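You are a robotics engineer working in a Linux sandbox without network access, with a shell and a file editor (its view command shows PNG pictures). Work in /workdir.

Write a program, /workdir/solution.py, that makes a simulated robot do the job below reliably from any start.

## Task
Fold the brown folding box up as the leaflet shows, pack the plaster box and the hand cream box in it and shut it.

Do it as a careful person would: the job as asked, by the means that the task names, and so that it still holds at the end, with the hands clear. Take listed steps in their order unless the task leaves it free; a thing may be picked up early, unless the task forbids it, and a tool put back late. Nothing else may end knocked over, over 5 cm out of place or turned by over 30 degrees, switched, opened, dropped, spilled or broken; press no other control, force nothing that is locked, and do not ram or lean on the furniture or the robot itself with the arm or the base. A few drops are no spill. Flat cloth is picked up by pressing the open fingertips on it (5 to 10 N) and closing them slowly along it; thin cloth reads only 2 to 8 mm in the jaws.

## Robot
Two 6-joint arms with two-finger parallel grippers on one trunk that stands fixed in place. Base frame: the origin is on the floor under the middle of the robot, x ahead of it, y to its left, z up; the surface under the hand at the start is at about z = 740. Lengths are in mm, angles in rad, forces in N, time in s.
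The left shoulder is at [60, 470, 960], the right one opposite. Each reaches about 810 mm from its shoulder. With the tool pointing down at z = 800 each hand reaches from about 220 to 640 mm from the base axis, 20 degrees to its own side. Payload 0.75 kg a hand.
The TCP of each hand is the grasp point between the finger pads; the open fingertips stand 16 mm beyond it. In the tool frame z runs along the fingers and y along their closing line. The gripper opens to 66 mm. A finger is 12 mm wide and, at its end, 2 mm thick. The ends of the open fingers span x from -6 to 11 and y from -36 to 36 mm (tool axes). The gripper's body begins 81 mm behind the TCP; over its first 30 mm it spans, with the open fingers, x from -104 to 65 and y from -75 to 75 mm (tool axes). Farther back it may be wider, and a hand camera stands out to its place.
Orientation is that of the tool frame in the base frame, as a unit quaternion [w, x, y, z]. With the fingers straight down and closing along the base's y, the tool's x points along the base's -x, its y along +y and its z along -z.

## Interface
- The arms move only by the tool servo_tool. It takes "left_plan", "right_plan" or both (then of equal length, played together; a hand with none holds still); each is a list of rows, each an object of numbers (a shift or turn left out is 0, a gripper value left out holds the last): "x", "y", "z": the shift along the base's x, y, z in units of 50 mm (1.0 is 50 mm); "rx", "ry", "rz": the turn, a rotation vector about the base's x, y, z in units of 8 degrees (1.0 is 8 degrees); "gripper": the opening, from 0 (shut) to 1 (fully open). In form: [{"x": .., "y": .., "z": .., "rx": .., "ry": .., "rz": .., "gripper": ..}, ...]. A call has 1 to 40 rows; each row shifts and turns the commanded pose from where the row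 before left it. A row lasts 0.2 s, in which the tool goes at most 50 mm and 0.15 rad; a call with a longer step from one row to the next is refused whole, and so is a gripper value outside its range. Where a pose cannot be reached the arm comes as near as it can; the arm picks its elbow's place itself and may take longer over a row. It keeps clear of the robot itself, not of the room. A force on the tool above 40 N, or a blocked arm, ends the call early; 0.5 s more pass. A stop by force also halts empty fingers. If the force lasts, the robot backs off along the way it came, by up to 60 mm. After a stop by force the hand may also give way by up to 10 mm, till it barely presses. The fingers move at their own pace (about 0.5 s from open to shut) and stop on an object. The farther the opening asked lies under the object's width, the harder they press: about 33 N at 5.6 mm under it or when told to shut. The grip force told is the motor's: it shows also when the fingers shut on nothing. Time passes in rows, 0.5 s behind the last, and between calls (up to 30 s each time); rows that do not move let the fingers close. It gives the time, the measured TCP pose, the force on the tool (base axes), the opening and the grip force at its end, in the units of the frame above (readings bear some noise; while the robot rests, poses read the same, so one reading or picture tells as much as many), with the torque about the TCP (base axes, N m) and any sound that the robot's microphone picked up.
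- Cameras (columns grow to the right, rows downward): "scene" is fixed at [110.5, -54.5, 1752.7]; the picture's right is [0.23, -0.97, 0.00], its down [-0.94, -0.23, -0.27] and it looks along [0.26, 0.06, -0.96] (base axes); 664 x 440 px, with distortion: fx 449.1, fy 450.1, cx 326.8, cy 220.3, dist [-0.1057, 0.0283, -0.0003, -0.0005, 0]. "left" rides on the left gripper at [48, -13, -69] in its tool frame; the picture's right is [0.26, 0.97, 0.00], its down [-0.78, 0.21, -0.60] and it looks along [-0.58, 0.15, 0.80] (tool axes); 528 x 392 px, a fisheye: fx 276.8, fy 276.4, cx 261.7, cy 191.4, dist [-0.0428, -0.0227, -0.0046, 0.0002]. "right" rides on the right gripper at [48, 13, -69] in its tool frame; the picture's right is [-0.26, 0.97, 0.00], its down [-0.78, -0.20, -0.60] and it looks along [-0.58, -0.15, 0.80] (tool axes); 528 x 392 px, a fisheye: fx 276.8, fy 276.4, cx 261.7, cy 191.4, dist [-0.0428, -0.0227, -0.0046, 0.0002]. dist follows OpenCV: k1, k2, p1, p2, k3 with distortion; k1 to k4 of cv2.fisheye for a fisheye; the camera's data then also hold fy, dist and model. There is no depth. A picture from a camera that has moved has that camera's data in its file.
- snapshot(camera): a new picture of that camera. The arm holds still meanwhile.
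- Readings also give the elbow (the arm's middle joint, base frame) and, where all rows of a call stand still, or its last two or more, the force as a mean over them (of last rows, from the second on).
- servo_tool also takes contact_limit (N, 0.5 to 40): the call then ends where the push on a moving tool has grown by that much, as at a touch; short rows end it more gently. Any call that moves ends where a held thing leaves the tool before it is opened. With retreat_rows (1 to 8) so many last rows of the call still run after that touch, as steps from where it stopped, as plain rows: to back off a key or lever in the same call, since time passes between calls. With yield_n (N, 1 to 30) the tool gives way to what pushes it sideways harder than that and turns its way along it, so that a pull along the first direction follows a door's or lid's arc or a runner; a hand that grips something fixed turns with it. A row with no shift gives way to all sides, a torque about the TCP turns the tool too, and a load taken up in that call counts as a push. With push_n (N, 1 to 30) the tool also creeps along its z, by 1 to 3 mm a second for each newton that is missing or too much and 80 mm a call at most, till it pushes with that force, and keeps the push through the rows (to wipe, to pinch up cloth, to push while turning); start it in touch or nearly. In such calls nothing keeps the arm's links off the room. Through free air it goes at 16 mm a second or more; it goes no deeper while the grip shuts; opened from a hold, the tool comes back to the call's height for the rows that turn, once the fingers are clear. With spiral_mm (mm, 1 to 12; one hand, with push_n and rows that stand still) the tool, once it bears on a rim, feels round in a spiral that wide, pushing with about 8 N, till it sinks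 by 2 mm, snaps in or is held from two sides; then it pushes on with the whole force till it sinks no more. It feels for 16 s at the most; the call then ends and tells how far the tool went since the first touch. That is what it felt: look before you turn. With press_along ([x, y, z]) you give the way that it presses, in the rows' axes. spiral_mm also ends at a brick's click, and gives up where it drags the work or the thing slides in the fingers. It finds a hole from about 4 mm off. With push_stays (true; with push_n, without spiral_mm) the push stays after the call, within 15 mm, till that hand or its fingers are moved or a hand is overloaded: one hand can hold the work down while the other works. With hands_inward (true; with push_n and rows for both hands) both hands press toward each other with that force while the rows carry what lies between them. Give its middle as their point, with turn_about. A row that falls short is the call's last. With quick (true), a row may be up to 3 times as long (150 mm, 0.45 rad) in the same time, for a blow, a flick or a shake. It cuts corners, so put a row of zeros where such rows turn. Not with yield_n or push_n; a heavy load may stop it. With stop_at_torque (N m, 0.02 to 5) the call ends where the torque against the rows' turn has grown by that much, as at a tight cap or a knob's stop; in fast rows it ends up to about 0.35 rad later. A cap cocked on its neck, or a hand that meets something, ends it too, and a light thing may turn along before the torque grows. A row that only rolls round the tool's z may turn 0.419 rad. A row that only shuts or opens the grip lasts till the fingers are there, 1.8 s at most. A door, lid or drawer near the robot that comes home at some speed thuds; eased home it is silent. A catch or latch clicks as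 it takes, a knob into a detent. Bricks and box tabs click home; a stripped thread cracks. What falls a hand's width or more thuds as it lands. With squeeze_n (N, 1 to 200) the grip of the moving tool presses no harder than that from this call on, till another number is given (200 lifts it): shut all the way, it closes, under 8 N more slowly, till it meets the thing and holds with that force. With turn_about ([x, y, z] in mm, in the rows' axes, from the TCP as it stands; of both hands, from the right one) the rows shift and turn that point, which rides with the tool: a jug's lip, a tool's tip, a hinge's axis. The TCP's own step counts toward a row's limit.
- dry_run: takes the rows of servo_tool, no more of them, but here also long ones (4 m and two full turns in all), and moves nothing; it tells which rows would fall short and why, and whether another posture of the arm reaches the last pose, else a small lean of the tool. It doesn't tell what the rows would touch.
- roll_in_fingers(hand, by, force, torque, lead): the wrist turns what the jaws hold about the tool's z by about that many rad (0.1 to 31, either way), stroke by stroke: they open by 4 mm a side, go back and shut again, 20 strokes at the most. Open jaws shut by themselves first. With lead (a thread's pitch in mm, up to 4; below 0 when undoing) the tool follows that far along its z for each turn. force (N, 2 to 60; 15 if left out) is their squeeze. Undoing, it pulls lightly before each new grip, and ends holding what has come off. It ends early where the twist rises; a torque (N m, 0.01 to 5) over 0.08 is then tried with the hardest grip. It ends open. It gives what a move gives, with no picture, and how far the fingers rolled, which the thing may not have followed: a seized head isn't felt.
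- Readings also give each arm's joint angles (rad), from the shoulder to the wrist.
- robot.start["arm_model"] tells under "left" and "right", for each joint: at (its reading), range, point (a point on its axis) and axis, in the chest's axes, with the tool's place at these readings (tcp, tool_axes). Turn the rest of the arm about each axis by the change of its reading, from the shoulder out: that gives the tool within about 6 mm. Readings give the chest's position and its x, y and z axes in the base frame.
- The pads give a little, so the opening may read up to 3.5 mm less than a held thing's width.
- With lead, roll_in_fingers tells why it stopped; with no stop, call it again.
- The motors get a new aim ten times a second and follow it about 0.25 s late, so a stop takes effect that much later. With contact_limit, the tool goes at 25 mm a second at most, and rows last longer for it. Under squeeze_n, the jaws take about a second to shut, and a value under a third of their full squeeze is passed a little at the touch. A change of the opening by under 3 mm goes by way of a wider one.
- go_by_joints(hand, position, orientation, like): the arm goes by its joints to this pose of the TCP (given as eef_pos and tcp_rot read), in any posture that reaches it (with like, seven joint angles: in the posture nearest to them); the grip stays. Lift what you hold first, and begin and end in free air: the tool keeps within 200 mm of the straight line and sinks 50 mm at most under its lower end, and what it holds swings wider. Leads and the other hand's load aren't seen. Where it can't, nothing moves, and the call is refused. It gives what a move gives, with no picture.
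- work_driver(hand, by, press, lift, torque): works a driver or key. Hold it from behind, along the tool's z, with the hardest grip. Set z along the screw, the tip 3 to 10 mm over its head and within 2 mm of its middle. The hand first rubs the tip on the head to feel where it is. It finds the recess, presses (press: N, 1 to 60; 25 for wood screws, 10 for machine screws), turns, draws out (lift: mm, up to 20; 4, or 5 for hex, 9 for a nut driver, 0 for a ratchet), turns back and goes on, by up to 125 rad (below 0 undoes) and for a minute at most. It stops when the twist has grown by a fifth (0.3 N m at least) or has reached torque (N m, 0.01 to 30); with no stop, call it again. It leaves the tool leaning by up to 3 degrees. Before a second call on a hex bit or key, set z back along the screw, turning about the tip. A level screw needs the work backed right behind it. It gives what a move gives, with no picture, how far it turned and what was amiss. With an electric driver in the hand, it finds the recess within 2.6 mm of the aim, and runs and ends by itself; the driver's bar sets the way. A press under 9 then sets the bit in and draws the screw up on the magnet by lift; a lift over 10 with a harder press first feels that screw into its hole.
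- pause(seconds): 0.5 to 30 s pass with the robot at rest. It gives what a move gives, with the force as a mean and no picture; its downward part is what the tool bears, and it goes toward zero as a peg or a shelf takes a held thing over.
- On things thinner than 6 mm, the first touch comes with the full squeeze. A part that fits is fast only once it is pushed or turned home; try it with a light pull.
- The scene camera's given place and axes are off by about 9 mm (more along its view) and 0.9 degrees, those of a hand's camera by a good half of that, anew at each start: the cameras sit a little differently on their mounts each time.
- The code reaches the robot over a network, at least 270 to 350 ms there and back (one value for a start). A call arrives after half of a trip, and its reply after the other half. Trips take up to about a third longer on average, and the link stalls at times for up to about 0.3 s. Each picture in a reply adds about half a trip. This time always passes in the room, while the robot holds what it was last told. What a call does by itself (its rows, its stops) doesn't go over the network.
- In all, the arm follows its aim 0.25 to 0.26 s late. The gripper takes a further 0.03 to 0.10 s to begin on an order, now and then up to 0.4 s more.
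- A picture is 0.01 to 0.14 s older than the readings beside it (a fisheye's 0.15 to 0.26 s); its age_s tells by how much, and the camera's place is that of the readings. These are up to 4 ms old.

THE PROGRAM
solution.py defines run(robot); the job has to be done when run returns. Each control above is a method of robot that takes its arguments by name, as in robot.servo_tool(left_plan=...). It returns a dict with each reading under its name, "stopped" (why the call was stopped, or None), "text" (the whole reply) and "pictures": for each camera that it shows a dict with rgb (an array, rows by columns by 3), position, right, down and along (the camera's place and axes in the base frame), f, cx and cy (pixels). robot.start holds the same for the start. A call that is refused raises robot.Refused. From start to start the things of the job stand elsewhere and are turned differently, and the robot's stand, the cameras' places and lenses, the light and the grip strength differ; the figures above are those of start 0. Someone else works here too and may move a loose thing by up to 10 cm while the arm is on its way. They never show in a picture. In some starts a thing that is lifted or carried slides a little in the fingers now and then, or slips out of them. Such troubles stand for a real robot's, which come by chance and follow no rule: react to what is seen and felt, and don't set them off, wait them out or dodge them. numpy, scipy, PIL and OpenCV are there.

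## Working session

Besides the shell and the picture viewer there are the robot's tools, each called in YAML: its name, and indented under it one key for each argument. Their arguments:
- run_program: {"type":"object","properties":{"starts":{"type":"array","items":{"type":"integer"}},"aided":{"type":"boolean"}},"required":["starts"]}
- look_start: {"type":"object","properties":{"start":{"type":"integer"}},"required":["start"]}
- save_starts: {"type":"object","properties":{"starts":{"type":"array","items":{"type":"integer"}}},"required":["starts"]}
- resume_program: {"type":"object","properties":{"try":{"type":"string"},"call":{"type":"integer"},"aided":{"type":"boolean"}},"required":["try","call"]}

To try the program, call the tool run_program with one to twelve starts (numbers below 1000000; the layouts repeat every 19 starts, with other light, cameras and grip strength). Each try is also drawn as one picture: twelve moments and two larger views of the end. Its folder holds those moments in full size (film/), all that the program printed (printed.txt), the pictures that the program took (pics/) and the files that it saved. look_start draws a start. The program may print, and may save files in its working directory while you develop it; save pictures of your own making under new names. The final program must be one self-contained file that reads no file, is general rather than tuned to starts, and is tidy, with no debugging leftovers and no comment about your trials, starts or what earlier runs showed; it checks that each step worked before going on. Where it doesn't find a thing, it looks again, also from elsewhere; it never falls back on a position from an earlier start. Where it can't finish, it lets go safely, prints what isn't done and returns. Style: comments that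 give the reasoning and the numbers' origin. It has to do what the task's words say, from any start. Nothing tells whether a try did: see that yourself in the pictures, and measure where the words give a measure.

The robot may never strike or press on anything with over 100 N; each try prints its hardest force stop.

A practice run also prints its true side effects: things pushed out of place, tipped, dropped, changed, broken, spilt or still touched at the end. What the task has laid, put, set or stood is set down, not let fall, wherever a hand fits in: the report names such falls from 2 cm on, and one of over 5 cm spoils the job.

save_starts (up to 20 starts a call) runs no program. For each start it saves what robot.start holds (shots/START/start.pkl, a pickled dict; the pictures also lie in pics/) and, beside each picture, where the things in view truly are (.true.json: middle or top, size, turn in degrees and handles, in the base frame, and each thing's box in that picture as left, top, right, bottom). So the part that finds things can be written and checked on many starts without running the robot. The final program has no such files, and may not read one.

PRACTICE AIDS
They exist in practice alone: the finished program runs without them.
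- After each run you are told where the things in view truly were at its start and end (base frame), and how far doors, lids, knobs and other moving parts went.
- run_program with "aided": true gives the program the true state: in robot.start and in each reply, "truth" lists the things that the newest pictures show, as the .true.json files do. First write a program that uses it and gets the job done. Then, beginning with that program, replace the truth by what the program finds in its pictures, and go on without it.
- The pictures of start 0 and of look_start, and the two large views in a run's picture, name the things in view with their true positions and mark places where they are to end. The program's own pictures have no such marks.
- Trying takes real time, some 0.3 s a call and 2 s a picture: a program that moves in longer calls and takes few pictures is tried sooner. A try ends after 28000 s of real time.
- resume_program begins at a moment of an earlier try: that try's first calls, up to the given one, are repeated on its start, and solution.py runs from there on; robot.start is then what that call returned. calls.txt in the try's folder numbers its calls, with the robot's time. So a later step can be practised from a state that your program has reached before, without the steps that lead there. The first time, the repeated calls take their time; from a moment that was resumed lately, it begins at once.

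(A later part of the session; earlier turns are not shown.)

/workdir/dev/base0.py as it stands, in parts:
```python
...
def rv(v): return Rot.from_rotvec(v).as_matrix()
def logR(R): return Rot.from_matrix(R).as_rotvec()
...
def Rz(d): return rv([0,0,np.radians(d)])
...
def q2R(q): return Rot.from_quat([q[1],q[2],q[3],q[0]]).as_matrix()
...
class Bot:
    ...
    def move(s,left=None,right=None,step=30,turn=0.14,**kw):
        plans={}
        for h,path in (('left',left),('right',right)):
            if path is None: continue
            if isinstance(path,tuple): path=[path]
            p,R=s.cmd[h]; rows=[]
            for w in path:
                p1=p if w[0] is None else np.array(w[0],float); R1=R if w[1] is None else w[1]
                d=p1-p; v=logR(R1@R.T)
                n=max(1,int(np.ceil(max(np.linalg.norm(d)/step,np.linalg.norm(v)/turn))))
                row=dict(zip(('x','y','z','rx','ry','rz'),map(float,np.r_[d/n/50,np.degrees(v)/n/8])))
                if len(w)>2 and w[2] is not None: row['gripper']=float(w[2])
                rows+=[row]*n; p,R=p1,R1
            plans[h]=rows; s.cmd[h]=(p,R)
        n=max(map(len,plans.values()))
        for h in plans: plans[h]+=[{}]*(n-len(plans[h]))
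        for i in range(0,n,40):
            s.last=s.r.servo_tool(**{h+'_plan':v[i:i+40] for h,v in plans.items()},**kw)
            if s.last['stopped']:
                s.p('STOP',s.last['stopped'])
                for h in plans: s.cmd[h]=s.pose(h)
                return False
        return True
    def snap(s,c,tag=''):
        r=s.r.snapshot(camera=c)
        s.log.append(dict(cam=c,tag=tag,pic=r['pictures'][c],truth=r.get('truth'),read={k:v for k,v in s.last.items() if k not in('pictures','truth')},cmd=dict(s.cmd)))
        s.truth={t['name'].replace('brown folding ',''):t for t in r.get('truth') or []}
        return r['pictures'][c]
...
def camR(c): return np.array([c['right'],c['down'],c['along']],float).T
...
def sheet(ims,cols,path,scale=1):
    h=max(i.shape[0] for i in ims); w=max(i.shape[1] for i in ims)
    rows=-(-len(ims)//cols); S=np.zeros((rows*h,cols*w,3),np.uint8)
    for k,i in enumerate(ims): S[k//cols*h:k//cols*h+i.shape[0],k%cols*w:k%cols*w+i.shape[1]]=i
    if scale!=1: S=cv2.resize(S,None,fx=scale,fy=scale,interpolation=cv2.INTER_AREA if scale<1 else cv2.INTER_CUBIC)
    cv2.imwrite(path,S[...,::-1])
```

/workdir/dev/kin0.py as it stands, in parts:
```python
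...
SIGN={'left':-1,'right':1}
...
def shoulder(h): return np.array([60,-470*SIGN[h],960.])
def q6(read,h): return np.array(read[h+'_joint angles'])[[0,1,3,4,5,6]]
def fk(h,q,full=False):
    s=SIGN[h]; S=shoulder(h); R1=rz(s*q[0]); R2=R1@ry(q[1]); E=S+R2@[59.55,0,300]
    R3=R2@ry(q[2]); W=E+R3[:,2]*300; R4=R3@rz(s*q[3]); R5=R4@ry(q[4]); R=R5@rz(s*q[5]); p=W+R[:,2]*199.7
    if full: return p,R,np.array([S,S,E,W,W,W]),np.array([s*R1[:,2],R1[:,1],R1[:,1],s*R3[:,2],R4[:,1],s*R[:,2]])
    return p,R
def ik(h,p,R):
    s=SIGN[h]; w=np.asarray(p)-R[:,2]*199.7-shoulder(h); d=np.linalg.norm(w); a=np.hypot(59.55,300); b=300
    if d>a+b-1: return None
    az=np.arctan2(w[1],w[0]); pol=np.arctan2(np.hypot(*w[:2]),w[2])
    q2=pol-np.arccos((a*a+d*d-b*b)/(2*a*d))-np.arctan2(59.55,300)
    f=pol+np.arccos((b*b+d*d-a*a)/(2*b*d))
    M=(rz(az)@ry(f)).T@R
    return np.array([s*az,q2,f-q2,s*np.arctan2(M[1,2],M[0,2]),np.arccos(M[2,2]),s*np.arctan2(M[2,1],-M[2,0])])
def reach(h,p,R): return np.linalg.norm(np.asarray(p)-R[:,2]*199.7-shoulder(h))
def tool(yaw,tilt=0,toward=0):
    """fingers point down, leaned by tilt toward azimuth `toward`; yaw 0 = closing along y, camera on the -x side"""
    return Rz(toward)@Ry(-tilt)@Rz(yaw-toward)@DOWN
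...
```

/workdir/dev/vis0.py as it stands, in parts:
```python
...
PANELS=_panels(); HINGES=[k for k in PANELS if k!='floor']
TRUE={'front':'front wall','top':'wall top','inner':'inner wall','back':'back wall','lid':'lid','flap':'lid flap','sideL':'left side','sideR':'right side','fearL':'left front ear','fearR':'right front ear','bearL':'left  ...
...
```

```bash
cd /workdir/dev && cat > t3.py <<'EOF'
from vis0 import *
from scipy.optimize import least_squares
D=pickle.load(open('../tmp/fits.pkl','rb'))
def grav(h,q):
    p,R,pts,ax=fk(h,q,True)
    ms=[((pts[1]+pts[2])/2*0.7+0.3*pts[2],0.8,2),(pts[2]*0.6+pts[3]*0.4,0.75,3),(pts[3]+R[:,2]*85-R[:,0]*15,0.75,6)]
    return np.array([sum(ax[j]@np.cross(c-pts[j],[0,0,-9.81e-3*m]) for c,m,n in ms if j<n) for j in range(6)])
for key in (('004_start9','left'),('004_start9','right')):
    h=key[1]; data=D[key]
    pre=[]
    for l,f in data:
        q=q6(l['read'],h); p,R=fk(h,q); c=l['pic']
        pr=np.array(l['read'][h+'_eef_pos']); Rr=q2R(l['read'][h+'_tcp_rot'])
        pre.append((q,R.T@(c['position']-p),R.T@camR(c),grav(h,q),f))
    print(np.mean([x[1] for x in pre],0),np.std([x[1] for x in pre],0))
    def res(x,mode):
        out=[]
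        for q,t,Rm,g,f in pre:
            dq=x[:6]+(mode>0)*x[12:18]*np.tanh(g/0.03)+(mode>1)*x[18:24]*g
            p,R=fk(h,q+np.radians(dq))
            if mode>2: B=rv(np.radians(x[27:30])); p=shoulder(h)+B@(p-shoulder(h))+x[24:27]; R=B@R
            Rc=R@rv(np.radians(x[9:12]))@Rm; pc=p+R@(t+x[6:9])
            tip=Rm.T@(np.array([0,0,100])-t)
            out.append(np.r_[pc+Rc@tip-f['pos']-f['R']@tip,3*np.degrees(logR(Rc@f['R'].T))])
        return np.array(out)
    sig=np.r_[[2]*6,[4]*3,[.5]*3,[.5]*6,[.5]*6,[3]*3,[.5]*3]
    for mode in range(4):
        s=least_squares(lambda x:np.r_[res(x,mode).ravel(),x/sig],np.zeros(30),loss='soft_l1')
        r=res(s.x,mode)
        with np.printoptions(precision=2): print(h,mode,'rms',np.sqrt((r**2).mean(0)),'\n  off',s.x[:6],'cam',s.x[6:12],'\n  bl',s.x[12:18],'sag',s.x[18:24],s.x[24:])
EOF
python3 t3.py
```

```text
[ 47.9 -13.  -68.9] [0.5 0.7 0.8]
left 0 rms [0.7  1.03 1.3  0.93 0.45 0.44] 
  off [ 1.08  0.97 -1.09 -3.42  0.95  0.22] cam [-8.79  2.76  0.8   0.2  -0.54 -0.02] 
  bl [0. 0. 0. 0. 0. 0.] sag [0. 0. 0. 0. 0. 0.] [0. 0. 0. 0. 0. 0.]
left 1 rms [0.65 0.97 1.24 0.98 0.47 0.35] 
  off [ 1.06  0.96 -1.04 -3.32  0.98  0.19] cam [-8.61  2.83  0.44  0.13 -0.5  -0.02] 
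  bl [ 0.    0.05 -0.06 -0.17 -0.06  0.03] sag [0. 0. 0. 0. 0. 0.] [0. 0. 0. 0. 0. 0.]
left 2 rms [0.58 0.88 1.29 0.93 0.4  0.36] 
  off [ 1.08  0.8  -0.96 -3.32  1.05  0.21] cam [-8.63  2.82  0.63  0.1  -0.48 -0.02] 
  bl [-0.    0.05 -0.05 -0.06 -0.09  0.  ] sag [ 0.    0.02 -0.04 -0.39  0.47 -0.01] [0. 0. 0. 0. 0. 0.]
left 3 rms [0.63 0.88 1.2  0.72 0.38 0.3 ] 
  off [ 0.94  0.73 -0.84 -3.33  1.01  0.21] cam [-9.22  2.67  0.66  0.08 -0.38 -0.02] 
  bl [ 0.    0.04 -0.05 -0.05 -0.11  0.06] sag [ 0.    0.   -0.05 -0.27  0.35 -0.  ] [-0.63 -1.58  1.3   0.31  0.   -0.05]
[ 48.   12.7 -69.1] [0.6 0.5 0.6]
right 0 rms [0.64 0.86 0.9  0.9  0.62 0.41] 
  off [-0.7  -0.82  0.75  2.86 -0.53  1.66] cam [ 1.5  -2.02  0.95 -0.59 -0.6   0.11] 
  bl [0. 0. 0. 0. 0. 0.] sag [0. 0. 0. 0. 0. 0.] [0. 0. 0. 0. 0. 0.]
right 1 rms [0.58 0.87 0.87 0.69 0.75 0.33] 
  off [-0.69 -0.98  0.95  2.81 -0.58  1.65] cam [ 1.47 -1.94  1.83 -0.57 -0.58  0.11] 
  bl [ 0.   -0.06  0.05  0.08 -0.12  0.11] sag [0. 0. 0. 0. 0. 0.] [0. 0. 0. 0. 0. 0.]
right 2 rms [0.62 0.67 0.88 0.57 0.77 0.33] 
  off [-0.7  -1.25  0.08  2.83 -0.73  1.64] cam [ 1.49 -1.96  2.03 -0.55 -0.63  0.11] 
  bl [ 0.   -0.07  0.01  0.06 -0.17  0.13] sag [0.   0.02 0.35 0.11 0.39 0.  ] [0. 0. 0. 0. 0. 0.]
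right 3 rms [0.53 0.51 0.67 0.41 0.5  0.26] 
  off [-0.56 -0.64  0.06  2.53 -0.39  1.76] cam [ 2.15 -1.98  0.28 -0.57 -0.68  0.12] 
  bl [ 0.   -0.04  0.   -0.01 -0.05  0.07] sag [ 0.    0.    0.04  0.07  0.04 -0.  ] [-0.18 -2.78 -1.74  0.14  0.39 -0.03]
```

```bash
cd /workdir && cat > solution.py <<'EOF'
import sys; sys.path.insert(0,'/workdir/dev')
from kin0 import *
def run(robot):
    b=Bot(robot); rng=np.random.default_rng(1); D=[]
    cur={}
    for n in range(130):
        plan={}; qs={}
        N=int(rng.choice([4,8,14])) if n%4 else 22
        for h in H:
            s=SIGN[h]
            while True:
                if n%4==0: x=np.array([rng.uniform(300,500),-s*rng.uniform(110,200),rng.uniform(850,900),s*50+rng.uniform(-130,130),rng.uniform(-10,42),s*60+rng.uniform(-70,70)])
                else: x=cur[h]+rng.normal(size=6)*[10,10,8,3,2,3]*rng.choice([0.2,1,2])
                p=x[:3];R=tool(*x[3:])
                if reach(h,p,R)<590 and abs(ik(h,p,R)[5])<2.7 and abs(ik(h,p,R)-ik(h,*b.cmd[h])).max()<2.2 and p[2]>830: break
            cur[h]=x; q0=ik(h,*b.cmd[h]); q1=ik(h,p,R); p0=b.cmd[h][0]
            plan[h]=[(p0+(p-p0)*t,fk(h,q0+(q1-q0)*t)[1]) for t in np.arange(1,N+1)/N]
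            qs[h]=[q0]+[ik(h,*w) for w in plan[h]]
        b.move(**plan)
        if 'short' in b.last['text']: b.p('short',n); break
        r1=b.last; b.move(left=(None,None),right=(None,None))
        D.append((qs,{k:v for k,v in r1.items() if k!='truth'},{k:v for k,v in b.last.items() if k!='truth'}))
    pickle.dump(D,open('ctl.pkl','wb'))
EOF
```

```text
(no output)
```

run_program:
  starts: [9]
  aided: true

```text
start 9: the program ran to its end; ended at 580 s after 261 calls; force stops 0; side effects: none; picture: runs/005_start9/film.png
truly, at the start (base frame, mm): brown folding box middle [422.0, 66.0, 741.0], turned 4.0 degrees; plaster box middle [495.0, -320.0, 751.0], turned -171.0 degrees; brown folding box inside top [422.0, 68.0, 743.0], turned 4.0 degrees; hand cream box middle [576.0, -211.0, 753.0], turned 147.0 degrees; brown folding box inner wall middle [432.0, -96.0, 741.0], turned to -0.0 degrees (shut 90.0, open 0.0); brown folding box left side middle [309.0, 59.0, 741.0], turned to -0.0 degrees (shut 90.0, open 0.0); brown folding box left back ear middle [302.0, 161.0, 741.0], turned to 0.0 degrees (shut 90.0, open 0.0); brown folding box wall top middle [430.0, -67.0, 741.0], turned to -0.0 degrees (shut 90.0, open 0.0); brown folding box back wall middle [415.0, 169.0, 741.0], turned to -0.0 degrees (shut 90.0, open 0.0); brown folding box left front ear middle [316.0, -44.0, 741.0], turned to -0.0 degrees (shut 90.0, open 0.0); brown folding box front wall middle [428.0, -37.0, 741.0], turned to -0.0 degrees (shut 90.0, open 0.0); brown folding box left lid wing middle [307.0, 263.0, 741.0], turned to 0.0 degrees (shut 90.0, open 0.0); yellow-taped parcel middle [388.0, -435.0, 761.0], turned -93.0 degrees; brown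 folding box lid middle [409.0, 267.0, 741.0], turned to 0.0 degrees (shut 90.0, open 0.0); brown folding box right side middle [535.0, 73.0, 741.0], turned to -0.0 degrees (shut 90.0, open 0.0); brown folding box right back ear middle [528.0, 175.0, 741.0], turned to 0.0 degrees (shut 90.0, open 0.0)
truly, at the end (base frame, mm): brown folding box middle [422.0, 66.0, 741.0], turned 4.0 degrees; plaster box middle [495.0, -320.0, 751.0], turned -171.0 degrees; brown folding box inside top [422.0, 68.0, 743.0], turned 4.0 degrees; hand cream box middle [576.0, -211.0, 753.0], turned 147.0 degrees; brown folding box back wall middle [415.0, 169.0, 741.0], turned to -0.0 degrees (shut 90.0, open 0.0); brown folding box left side middle [309.0, 59.0, 741.0], turned to -0.0 degrees (shut 90.0, open 0.0); brown folding box left back ear middle [302.0, 161.0, 741.0], turned to 0.0 degrees (shut 90.0, open 0.0); brown folding box right side middle [535.0, 73.0, 741.0], turned to -0.0 degrees (shut 90.0, open 0.0); brown folding box lid middle [409.0, 267.0, 741.0], turned to 0.0 degrees (shut 90.0, open 0.0); brown folding box right back ear middle [528.0, 175.0, 741.0], turned to 0.0 degrees (shut 90.0, open 0.0); brown folding box front wall middle [428.0, -37.0, 741.0], turned to -0.0 degrees (shut 90.0, open 0.0); brown folding box left front ear middle [316.0, -44.0, 741.0], turned to -0.0 degrees (shut 90.0, open 0.0); brown folding box left lid wing middle [307.0, 263.0, 741.0], turned to 0.0 degrees (shut 90.0, open 0.0); brown folding box inner wall middle [432.0, -96.0, 741.0], turned to -0.0 degrees (shut 90.0, open 0.0); brown folding box wall top middle [430.0, -67.0, 741.0], turned to -0.0 degrees (shut 90.0, open 0.0); brown folding box right lid wing middle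 [511.0, 277.0, 741.0], turned to 0.0 degrees (shut 90.0, open 0.0)
truly, parts that move: brown folding box inner wall turns from 90 (shut) to 0 (open) degrees: -0 at the start, -0 to -0 on the way, -0 at the end; brown folding box left side turns from 90 (shut) to 0 (open) degrees: -0 at the start, -0 to -0 on the way, -0 at the end; brown folding box left back ear turns from 90 (shut) to 0 (open) degrees: 0 at the start, 0 to 0 on the way, 0 at the end; brown folding box wall top turns from 90 (shut) to 0 (open) degrees: -0 at the start, -0 to -0 on the way, -0 at the end; brown folding box back wall turns from 90 (shut) to 0 (open) degrees: -0 at the start, -0 to -0 on the way, -0 at the end; brown folding box left front ear turns from 90 (shut) to 0 (open) degrees: -0 at the start, -0 to -0 on the way, -0 at the end; brown folding box front wall turns from 90 (shut) to 0 (open) degrees: -0 at the start, -0 to -0 on the way, -0 at the end; brown folding box left lid wing turns from 90 (shut) to 0 (open) degrees: 0 at the start, 0 to 0 on the way, 0 at the end
```

```bash
cd /workdir/dev && cat > plot.py <<'EOF'
import numpy as np,cv2
def scatter(x,y,title='',col=None,w=330,h=240):
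    im=np.full((h,w,3),255,np.uint8); x=np.array(x);y=np.array(y)
    x0,x1,y0,y1=x.min(),x.max()+1e-9,y.min(),y.max()+1e-9
    f=lambda a,b:(int(10+(a-x0)/(x1-x0)*(w-20)),int(h-10-(b-y0)/(y1-y0)*(h-35)))
    cv2.line(im,f(x0,0),f(x1,0),(200,200,200));cv2.line(im,f(0,y0),f(0,y1),(200,200,200))
    for i,(a,b) in enumerate(zip(x,y)): cv2.circle(im,f(a,b),2,(0,0,255) if col is None else [(0,0,255),(255,0,0),(0,160,0),(0,0,0)][int(col[i])%4],-1)
    cv2.putText(im,f'{title} x{x0:.2f}..{x1:.2f} y{y0:.2f}..{y1:.2f}',(2,12),0,0.4,(0,0,0)); im[-1]=0;im[:,-1]=0
    return im
EOF
cat > t4.py <<'EOF'
from kin0 import *
from plot import *
D=pickle.load(open('../runs/005_start9/ctl.pkl','rb'))
ims=[]
for h in H:
    E=[];M=[];G=[];C=[];T=[]
    for qs,r1,r2 in D:
        q=qs[h]; qr=ik(h,np.array(r2[h+'_eef_pos']),q2R(r2[h+'_tcp_rot']));q1=ik(h,np.array(r1[h+'_eef_pos']),q2R(r1[h+'_tcp_rot']))
        E.append(np.degrees(qr-q[-1])); M.append(np.degrees(q[-1]-q[len(q)//2])*2); C.append(np.degrees(qr-q1))
        p,R,pts,ax=fk(h,qr,True); z=np.array([0,0,-1e-3])
        G.append([[ax[j]@np.cross(v,z) for v in (R[:,0]*100,R[:,1]*100,R[:,2]*100,(pts[3]-pts[2])*(j<3),(pts[2]-pts[1])*(j<2))] for j in range(6)])
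        F=np.array(r2[h+'_contact_force']); t=np.array(r2[h+'_ft_torque'])
        T.append([ax[j]@(t+np.cross(p-pts[j],F)/1000) for j in range(6)])
    E,M,G,C,T=map(np.array,(E,M,G,C,T))
    row=[];row2=[]
    for j in range(6):
        m=abs(M[:,j])>2.5
        A=np.c_[np.sign(M[:,j]),np.ones(len(E)),G[:,j]]; k=np.linalg.lstsq(A[m],E[m,j],rcond=1e-4)[0]
        with np.printoptions(precision=2): print(h,j,k,'res %.2f'%np.std((A@k-E[:,j])[m]),'creep %.2f'%np.std(C[:,j]),'tau/deg',np.polyfit(E[:,j],T[:,j],1))
        row.append(scatter(np.clip(M[:,j],-8,8),E[:,j]-A[:,1:]@k[1:],f'{h}{j}')); row2.append(scatter(E[:,j],T[:,j],'tau'))
    if h=='left': ims+=row+row2
sheet(ims,3,'../tmp/a.png')
EOF
python3 t4.py
```

```text
left 0 [-0.2  -0.17  0.    0.    0.    0.    0.  ] res 0.43 creep 0.05 tau/deg [ 0.05 -0.  ]
left 1 [-1.08 -7.11 -3.31  8.4   9.26 29.57  3.  ] res 0.49 creep 0.07 tau/deg [0.02 0.13]
left 2 [ -0.27   2.7   -1.55 -16.16  -6.37 -16.57   0.  ] res 0.63 creep 0.11 tau/deg [0.07 0.13]
left 3 [-0.25  1.75 27.68 -4.65 34.6   0.    0.  ] res 7.18 creep 0.38 tau/deg [-0.   -0.01]
left 4 [-0.1   1.69  6.05 22.83 10.48  0.    0.  ] res 0.89 creep 0.10 tau/deg [ 0.   -0.04]
left 5 [  -1.2    -2.78 -143.55   19.23    0.      0.      0.  ] res 5.24 creep 0.35 tau/deg [ 0. -0.]
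right 0 [-0.29 -0.91  0.    0.    0.    0.    0.  ] res 0.48 creep 0.05 tau/deg [0.07 0.08]
right 1 [-1.08 -0.62  2.98 -5.89 -9.43  0.05  9.2 ] res 0.38 creep 0.05 tau/deg [0.08 0.13]
right 2 [-0.4  -0.57 -6.7  10.86 15.31 -4.74  0.  ] res 0.71 creep 0.10 tau/deg [0.27 0.25]
right 3 [-0.02  1.36 26.64 -5.47 51.71  0.    0.  ] res 1.08 creep 0.13 tau/deg [-0.    0.01]
right 4 [ -0.2    2.24  11.37 -11.47  -8.6    0.     0.  ] res 0.58 creep 0.11 tau/deg [-0.14  0.13]
right 5 [ -0.14  -1.47 -64.35  -8.08  -0.     0.     0.  ] res 1.80 creep 0.14 tau/deg [-0. -0.]
```

View /workdir/tmp/a.png

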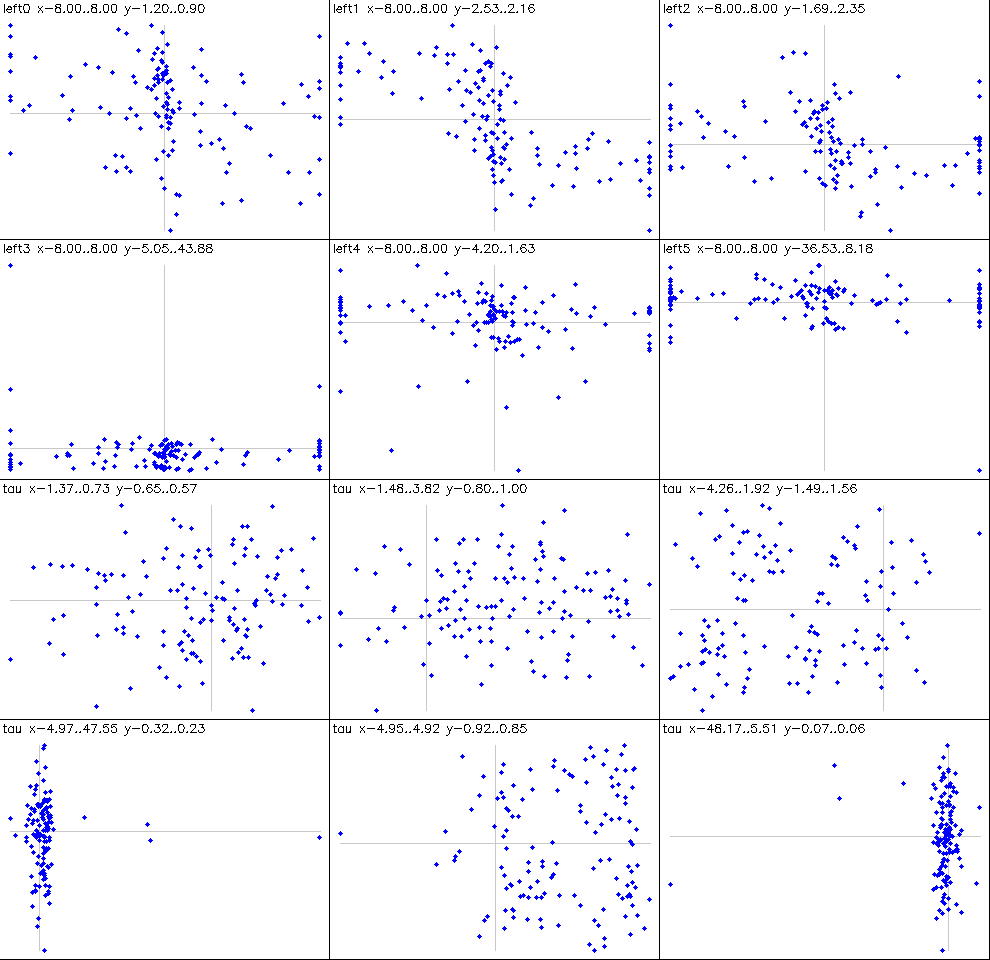

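```bash
cd /workdir/dev && cat > t5.py <<'EOF'
from kin0 import *
from plot import *
from scipy.optimize import least_squares
D=pickle.load(open('../runs/005_start9/ctl.pkl','rb'))
ims=[]
def jac(h,q):
    p,R,pts,ax=fk(h,q,True); return np.r_[np.cross(ax,p-pts).T,ax.T],R,pts,ax
for h in H:
    Q=[];JI=[];G=[];end=[];QR=[];JJ=[];T=[]
    for qs,r1,r2 in D:
        for q in qs[h][1:]:
            J,R,pts,ax=jac(h,q); B=np.eye(6);B[3:,3:]=R*np.pi/180; z=np.array([0,0,-1e-2])
            Q.append(np.degrees(q));JI.append(np.degrees(np.linalg.inv(J)@B))
            G.append([[ax[j]@np.cross(v,z) for v in (R[:,0]*100,R[:,1]*100,R[:,2]*100,(pts[3]-pts[2])*(j<3),(pts[2]-pts[1])*(j<2))] for j in range(6)])
        end.append(len(Q)-1); QR.append(np.degrees(ik(h,np.array(r2[h+'_eef_pos']),q2R(r2[h+'_tcp_rot'])))); JJ.append(J[:3]*np.pi/180)
        T.append(J.T@np.r_[np.array(r2[h+'_contact_force'])/1000,r2[h+'_ft_torque']])
    Q,JI,G,QR,JJ,T=map(np.array,(Q,JI,G,QR,JJ,T))
    def sim(x):
        U=Q+JI@x[:6]+x[12:18]*(G@np.r_[x[18:20],1,x[20:22]]); y=U[0].copy(); Y=[]
        for u in U: y=np.clip(y,u-abs(x[6:12]),u+abs(x[6:12])); Y.append(y)
        return np.array(Y)[end],U[end]
    good=QR[:,4]>25
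    s=least_squares(lambda x:np.r_[(sim(x)[0]-QR)[good].ravel(),0.01*x],np.r_[[0]*6,[.5]*6,[.1]*6,0,0,1.3,1.8],loss='soft_l1',f_scale=0.2)
    Y,U=sim(s.x); r=(QR-Y)[good]
    with np.printoptions(precision=2): print(h,'off',s.x[:6],'play',s.x[6:12],'\n sag',s.x[12:18],s.x[18:],'\n res',r.std(0),np.einsum('nij,nj->ni',JJ[good],r).std(0))
    if h=='left':
        ims+=[scatter(np.clip(np.diff(U[:,j],prepend=0),-6,6)[good],(QR-U)[good,j],f'err{j}') for j in range(6)]
        ims+=[scatter((QR-U)[good,j],T[good,j],f'tau{j}') for j in range(6)]
sheet(ims,3,'../tmp/a.png')
EOF
python3 t5.py
```

```text
left off [ 3.41 -5.31  8.64  1.43 -0.51  0.15] play [ 0.16  1.02  0.33  0.14 -0.21  0.25] 
 sag [ 0.    0.76 -0.78  0.46  0.3   0.23] [-0.62  0.11 -0.33  1.17] 
 res [0.21 0.48 0.55 0.33 0.33 0.38] [1.22 2.52 2.07]
right off [ 7.07 -2.76 11.58 -0.88 -0.84  0.36] play [ 0.18  1.17  0.41  0.13 -0.2   0.24] 
 sag [0.   0.03 1.45 0.64 0.54 4.88] [ 0.05  0.14 -0.01 20.57] 
 res [0.4  0.34 0.68 0.44 0.49 0.59] [3.35 1.74 2.31]
```

View /workdir/tmp/a.png

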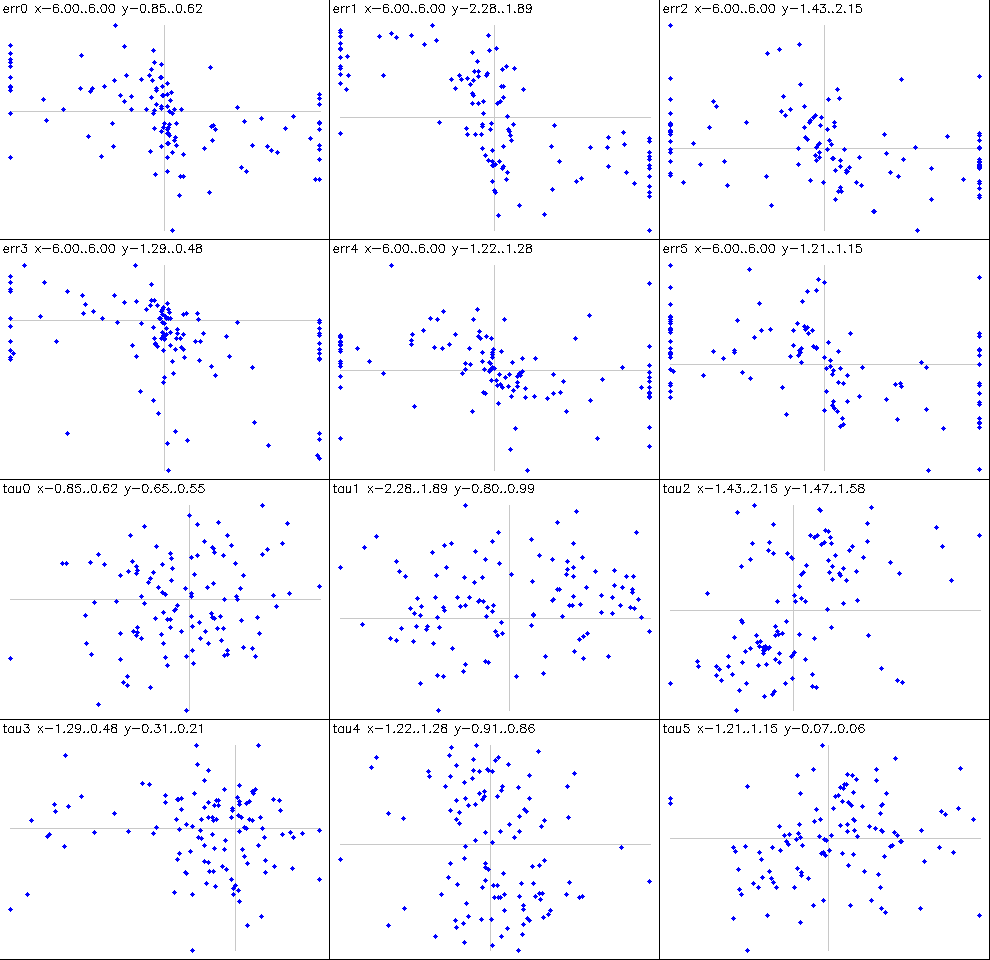

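```bash
cd /workdir/dev && cat >> t5.py <<'EOF'
EOF
sed -e "s/^    if h=='left':/    e=np.einsum('nij,nj->ni',JJ,QR-Y); ims+=[scatter(np.arange(len(e)),e[:,j],h+'xyz'[j],col=np.arange(len(e))\/\/4%2) for j in range(3)]\n    if 0:/" t5.py > t6.py && python3 t6.py >/dev/null; python3 -c "
import pickle,collections
D=pickle.load(open('../runs/005_start9/ctl.pkl','rb'))
print(collections.Counter(k for d in D for r in d[1:] for k in r))"
```

```text
Counter({'stopped': 260, 'text': 260, 'clock': 260, 'left_eef_pos': 260, 'left_tcp_rot': 260, 'left_contact_force': 260, 'left_ft_torque': 260, 'left_width': 260, 'left_gripper_force': 260, 'left_joint angles': 260, 'left_elbow': 260, 'right_eef_pos': 260, 'right_tcp_rot': 260, 'right_contact_force': 260, 'right_ft_torque': 260, 'right_width': 260, 'right_gripper_force': 260, 'right_joint angles': 260, 'right_elbow': 260, "left joints allow a turn about the tool's z of": 260, "right joints allow a turn about the tool's z of": 260, 'chest position': 260, 'chest axes': 260, 'pictures': 260, 'left_mean force': 130, 'right_mean force': 130})
```

View /workdir/tmp/a.png

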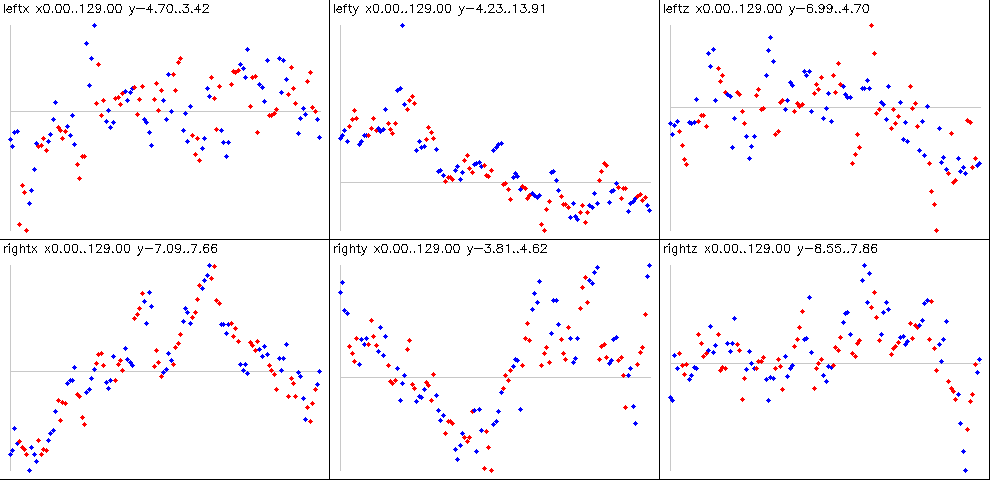

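```bash
cd /workdir/dev && python3 - <<'EOF'
src=open('t5.py').read()
src=src[:src.index("    good=QR")]+'''
    good=(QR[1:,4]>25)&(QR[:-1,4]>25)
    J6=np.array([jac(h,np.radians(q))[0] for q in QR])*np.pi/180*np.r_[1,1,1,[180]*3][:,None]
    dres=lambda x:np.diff(np.einsum('nij,nj->ni',J6,QR-sim(x)[0]),axis=0)
    s=least_squares(lambda x:np.r_[dres(x)[good].ravel(),0.3*x],np.r_[[0]*6,[.5]*6,[.1]*6,0,0,1.3,1.8],loss='soft_l1',f_scale=0.7)
    r=dres(s.x)
    big=(np.arange(1,len(QR))%4==0)
    with np.printoptions(precision=2):
        print(h,'play',s.x[6:12],'\\n sag',s.x[12:18],s.x[18:],'\\n res small',r[good&~big].std(0),'big',r[good&big].std(0),'mean',r[good].mean(0))
        Y,U=sim(s.x); lag=np.einsum('nij,nj->ni',J6,Y-U)
        last=np.einsum('nij,nj->ni',J6,Q[end]-Q[np.array(end)-1])
        tot=np.einsum('nij,nj->ni',J6[1:],np.diff(Q[end],axis=0))
        for n,v in (('lag prev',lag[:-1]),('lag',lag[1:]),('last',last[1:]),('lastprev',last[:-1]),('tot',tot),('prev res',np.roll(r,1,0))):
            print('  ',n,np.array([np.corrcoef(v[good&~big,k],r[good&~big,k])[0,1] for k in range(6)]))
'''
exec(src)
EOF
```

```text
left play [ 0.14  0.98 -0.3   0.08  0.16  0.21] 
 sag [-0.    0.36  0.31  0.34 -0.09  0.13] [-0.03 -0.21  0.51  1.02] 
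 res small [0.79 0.61 0.97 0.61 0.56 0.63] big [0.81 0.8  0.94 0.89 0.71 0.91] mean [ 0.01 -0.03 -0.04 -0.01 -0.02 -0.  ]
   lag prev [ 0.17  0.06  0.07  0.09 -0.08  0.02]
   lag [ 0.08 -0.1  -0.   -0.03  0.06  0.04]
   last [-0.08  0.05  0.04 -0.11 -0.29 -0.12]
   lastprev [0.14 0.15 0.09 0.13 0.15 0.08]
   tot [-0.18  0.11  0.03 -0.18 -0.35 -0.14]
   prev res [-0.4  -0.03 -0.39 -0.33 -0.39 -0.45]
right play [-0.15  1.03  0.3  -0.09 -0.17  0.18] 
 sag [ 0.    0.4  -0.04  0.42  0.46 -2.06] [-0.01  0.08  1.    0.83] 
 res small [0.76 0.63 1.34 0.67 0.69 0.68] big [1.04 0.91 1.02 0.79 0.82 0.89] mean [ 0.06 -0.   -0.02 -0.04  0.    0.02]
   lag prev [ 0.19  0.   -0.01 -0.31 -0.1   0.16]
   lag [ 0.03 -0.05  0.06  0.05  0.   -0.13]
   last [-0.06  0.11 -0.06 -0.42 -0.19 -0.1 ]
   lastprev [ 0.14 -0.05  0.04  0.1   0.03  0.11]
   tot [-0.08  0.12 -0.01 -0.44 -0.3  -0.06]
   prev res [-0.33 -0.04 -0.33 -0.44 -0.44 -0.55]
```

```bash
cd /workdir
cat > dev/core0.py <<'EOF'
from vis0 import *
PLAY=np.radians([.145,1.0,.3,.09,.165,.2]); TIP=np.array([0,0,16.]); TABLE=740.
class Arm:
    def __init__(s,bot,h):
        s.b=bot; s.h=h; s.dq=np.zeros(6); s.lag=np.zeros(6); s.cmd=s.read(); s.g=bot.last[h+'_width']/66; s.goal=s.pose()
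    def read(s): return np.array(s.b.last[s.h+'_eef_pos'],float), q2R(s.b.last[s.h+'_tcp_rot'])
    def q(s):
        q=ik(s.h,*s.read()); return q6(s.b.last,s.h) if q is None else q
    def pose(s):
        p,R=fk(s.h,s.q()+s.dq); return p+R@TIP,R
    def joints(s,p,R):
        q=ik(s.h,p-R@TIP,R)
        if q is None: raise RuntimeError(f'{s.h} cannot reach {p} {reach(s.h,p-R@TIP,R)}')
        return q-s.dq
    def line(s,*way,step=25,turn=0.11,start=None):
        p,R=start or s.goal; g=s.g; out=[]
        for w in way:
            p1=p if w[0] is None else np.array(w[0],float); R1=R if len(w)<2 or w[1] is None else w[1]; g1=g if len(w)<3 or w[2] is None else w[2]
            q0,q1=s.joints(p,R),s.joints(p1,R1); v=logR(R1@R.T)
            big=abs(q1[5]-q0[5])>1.2
            Rt=(lambda t:fk(s.h,q0+(q1-q0)*t+s.dq)[1]) if big else (lambda t:rv(v*t)@R)
            a=max(np.linalg.norm(logR(Rt(t+.125)@Rt(t).T)) for t in np.arange(8)/8)*8
            n=max(1,int(np.ceil(max(np.linalg.norm(p1-p)/step,a/turn))))
            out+=[(p+(p1-p)*t,Rt(t),g+(g1-g)*t) for t in np.arange(1,n+1)/n]; p,R,g=p1,R1,g1
        return out
    def rows(s,path):
        qd=s.joints(*s.goal); y=s.q(); rows=[]; p,R=s.cmd; lag=s.lag.copy()
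        if s.free: qd=y
        for p1,R1,g in path:
            q=s.joints(p1,R1); lag=np.clip(lag+12*(q-qd),-PLAY,PLAY); qd=q; u=q+lag; y=np.clip(y,u-PLAY,u+PLAY)
            pc,Rc=fk(s.h,u); d=pc-p; v=logR(Rc@R.T)
            d*=min(1,49.5/(np.linalg.norm(d)+1e-9)); v*=min(1,.148/(np.linalg.norm(v)+1e-9)); p,R=p+d,rv(v)@R
            row=dict(zip(('x','y','z','rx','ry','rz'),map(float,np.r_[d/50,np.degrees(v)/8])))
            if abs(g-s.g)>1e-6: row['gripper']=s.g=float(np.clip(g,0,1))
            rows.append(row)
        s.cmd=(p,R); s.lag=u-y if s.free else lag; s.goal=path[-1][:2]
        return rows
    free=True
class Bot2:
    def __init__(s,robot,state=None):
        s.r=robot; s.last=robot.start; s.log=[]; s.out=open('log.txt','w'); s.n=0; s.states={}
        if 'left_eef_pos' not in s.last: s.last=robot.pause(seconds=0.5); s.n+=1
        s.L=Arm(s,'left'); s.R=Arm(s,'right'); s.arms={'left':s.L,'right':s.R}; s.take(s.last)
        if state:
            run,n=state; s.n+=n
            for h,d in pickle.load(open(f'/workdir/runs/{run}/states.pkl','rb'))[n].items(): s.arms[h].__dict__.update(d)
    def p(s,*a): print(*a,file=s.out,flush=True)
    def take(s,r): s.truth={t['name'].replace('brown folding ',''):t for t in r.get('truth') or []}
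    def call(s,name,**kw):
        r=getattr(s.r,name)(**kw); s.n+=1; s.take(r)
        if 'left_eef_pos' in r: s.last=r
        extra=[l for l in r['text'].split('\n') if not l.startswith(('clock','left_','right_','chest','left joints','right joints','taken'))]
        if extra: s.p('   !',s.n,' | '.join(extra)[:260])
        return r
    def mark(s,name):
        s.states[s.n]={h:{k:v for k,v in a.__dict__.items() if k!='b'} for h,a in s.arms.items()}; s.p('MARK',name,s.n); pickle.dump(s.states,open('states.pkl','wb'))
    def run(s,left=None,right=None,touch='',**kw):
        paths={h:p for h,p in (('left',left),('right',right)) if p}; n=max(map(len,paths.values()))
        for i in range(0,n,40):
            plans={h+'_plan':s.arms[h].rows((p+[p[-1]]*(n-len(p)))[i:i+40]) for h,p in paths.items()}
            r=s.call('servo_tool',**plans,**kw); bad=r['stopped'] or 'out of reach' in r['text']
            for h in paths:
                a=s.arms[h]; a.free=h[0] not in touch
                if bad: a.cmd=a.read(); a.lag=np.zeros(6); a.goal=a.pose()
                elif a.free: a.cmd=fk(h,a.q()+a.lag)
            if bad: return False
        return True
    def go(s,a,*way,touch=False,step=25,**kw): return s.run(**{a.h:a.line(*way,step=step)},touch=a.h[0]*touch,**kw)
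    def snap(s,c,tag=''):
        r=s.call('snapshot',camera=c)
        s.log.append(dict(cam=c,tag=tag,pic=r['pictures'][c],truth=r.get('truth'),read={k:v for k,v in s.last.items() if k not in('pictures','truth')}))
        return r['pictures'][c]
    def angles(s): return {k:s.truth['box '+v]['now'] for k,v in TRUE.items() if 'box '+v in s.truth and abs(s.truth['box '+v]['now'])>0.4}
    def save(s): pickle.dump(s.log,open('log.pkl','wb'))
    def W(s,x,y,z): return s.c0+s.R0@[x,y,z-1.5]     # z from the table
    def B(s,p): return s.R0.T@(p-s.c0)+[0,0,1.5]
    def T(s,*a): return s.R0@tool(*a)
    def rep(s,tag,a):
        bx=s.truth.get('box')
        s.p(s.n,tag,a.h[0],'goal',s.B(a.goal[0]),'at',s.B(a.pose()[0]),'F',s.R0.T@s.last[a.h+'_contact_force'],s.angles(),(s.B(bx['centre'])[:3],bx['yaw'],bx['tilt']) if bx else '')
DQ9={'left':np.radians([1.08,0.97,-1.09,-3.42,0.95,0.22]),'right':np.radians([-0.7,-0.82,0.75,2.86,-0.53,1.66])}
EOF
cat > solution.py <<'EOF'
import sys; sys.path.insert(0,'/workdir/dev')
from core0 import *
def run(robot):
    b=Bot2(robot); L,R=b.L,b.R; W,T=b.W,b.T
    for a in (L,R): a.dq=DQ9[a.h]; a.goal=a.pose()
    b.c0,b.R0=np.array([421.8,65.9,741.5]),Rz(3.6)
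    try:
        b.run(L.line((W(0,0,60),T(-60,25,-70),0)),R.line((W(0,-205,60),T(0,35,90),0)))
        b.run(L.line((W(0,0,12),)),R.line((W(0,-205,12),)))
        for z in (8,6,4,2,0,-2,-6,-12,-20):
            b.run(L.line((W(0,0,z),)),R.line((W(0,-205,z),)),touch='lr'); b.rep('',L); b.rep('',R)
        b.go(R,(W(0,-205,10),)); b.go(R,(W(0,-205,6),)); b.snap('scene'); b.snap('right'); b.snap('left')
        b.go(R,(W(0,-205,-3),),touch=True,step=4); b.mark('down')
        for y in (-195,-190,-186,-182,-176,-170):
            b.go(R,(W(0,y,-3),),touch=True,step=3); b.rep('push',R)
        b.snap('right')
        for z in (0,4,8,14,20):
            b.go(R,(W(0,-170,z),),touch=True,step=3); b.rep('lift',R)
        b.snap('right'); b.snap('left')
    finally: b.save()
EOF
```

```text
(no output)
```

run_program:
  starts: [9]
  aided: true

```text
start 9: the program ran to its end; ended at 35 s after 31 calls; force stops 1, the hardest at 40 N; side effects: order box is still touched; picture: runs/006_start9/film.png
truly, at the start (base frame, mm): brown folding box middle [422.0, 66.0, 741.0], turned 4.0 degrees; plaster box middle [495.0, -320.0, 751.0], turned -171.0 degrees; brown folding box inside top [422.0, 68.0, 743.0], turned 4.0 degrees; hand cream box middle [576.0, -211.0, 753.0], turned 147.0 degrees; brown folding box inner wall middle [432.0, -96.0, 741.0], turned to -0.0 degrees (shut 90.0, open 0.0); brown folding box left side middle [309.0, 59.0, 741.0], turned to -0.0 degrees (shut 90.0, open 0.0); brown folding box left back ear middle [302.0, 161.0, 741.0], turned to 0.0 degrees (shut 90.0, open 0.0); brown folding box wall top middle [430.0, -67.0, 741.0], turned to -0.0 degrees (shut 90.0, open 0.0); brown folding box back wall middle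 [415.0, 169.0, 741.0], turned to -0.0 degrees (shut 90.0, open 0.0); brown folding box left front ear middle [316.0, -44.0, 741.0], turned to -0.0 degrees (shut 90.0, open 0.0); brown folding box front wall middle [428.0, -37.0, 741.0], turned to -0.0 degrees (shut 90.0, open 0.0); brown folding box left lid wing middle [307.0, 263.0, 741.0], turned to 0.0 degrees (shut 90.0, open 0.0); yellow-taped parcel middle [388.0, -435.0, 761.0], turned -93.0 degrees; brown folding box lid middle [409.0, 267.0, 741.0], turned to 0.0 degrees (shut 90.0, open 0.0); brown folding box right side middle [535.0, 73.0, 741.0], turned to -0.0 degrees (shut 90.0, open 0.0); brown folding box right back ear middle [528.0, 175.0, 741.0], turned to 0.0 degrees (shut 90.0, open 0.0)
truly, at the end (base frame, mm): brown folding box middle [429.0, 84.0, 741.0], turned 3.0 degrees; plaster box middle [495.0, -320.0, 751.0], turned -171.0 degrees; brown folding box inside top [429.0, 86.0, 743.0], turned 3.0 degrees; hand cream box middle [576.0, -211.0, 753.0], turned 147.0 degrees; brown folding box inner wall middle [436.0, -78.0, 742.0], turned to -0.0 degrees (shut 90.0, open 0.0); brown folding box wall top middle [435.0, -49.0, 742.0], turned to 0.0 degrees (shut 90.0, open 0.0); brown folding box front wall middle [434.0, -19.0, 742.0], turned to 0.0 degrees (shut 90.0, open 0.0); brown folding box left side middle [316.0, 79.0, 742.0], turned to 0.0 degrees (shut 90.0, open 0.0); brown folding box right side middle [542.0, 90.0, 742.0], turned to 0.1 degrees (shut 90.0, open 0.0); brown folding box back wall middle [424.0, 187.0, 741.0], turned to 0.0 degrees (shut 90.0, open 0.0); brown folding box left front ear middle [321.0, -23.0, 742.0], turned to 0.0 degrees (shut 90.0, open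 0.0); brown folding box right front ear middle [547.0, -13.0, 742.0], turned to 0.0 degrees (shut 90.0, open 0.0); brown folding box left back ear middle [311.0, 182.0, 742.0], turned to 0.0 degrees (shut 90.0, open 0.0); brown folding box right back ear middle [537.0, 192.0, 742.0], turned to 0.1 degrees (shut 90.0, open 0.0); brown folding box lid middle [420.0, 285.0, 741.0], turned to -0.0 degrees (shut 90.0, open 0.0); brown folding box left lid wing middle [317.0, 284.0, 742.0], turned to 0.0 degrees (shut 90.0, open 0.0)
truly, parts that move: brown folding box inner wall turns from 90 (shut) to 0 (open) degrees: -0 at the start, -0 to -0 on the way, -0 at the end; brown folding box left side turns from 90 (shut) to 0 (open) degrees: -0 at the start, -0 to -0 on the way, 0 at the end; brown folding box left back ear turns from 90 (shut) to 0 (open) degrees: 0 at the start, 0 to 0 on the way, 0 at the end; brown folding box wall top turns from 90 (shut) to 0 (open) degrees: -0 at the start, -0 to -0 on the way, 0 at the end; brown folding box back wall turns from 90 (shut) to 0 (open) degrees: -0 at the start, -0 to -0 on the way, 0 at the end; brown folding box left front ear turns from 90 (shut) to 0 (open) degrees: -0 at the start, -0 to -0 on the way, 0 at the end; brown folding box front wall turns from 90 (shut) to 0 (open) degrees: -0 at the start, -0 to 0.1 on the way, 0 at the end; brown folding box left lid wing turns from 90 (shut) to 0 (open) degrees: 0 at the start, 0 to 0 on the way, 0 at the end
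```

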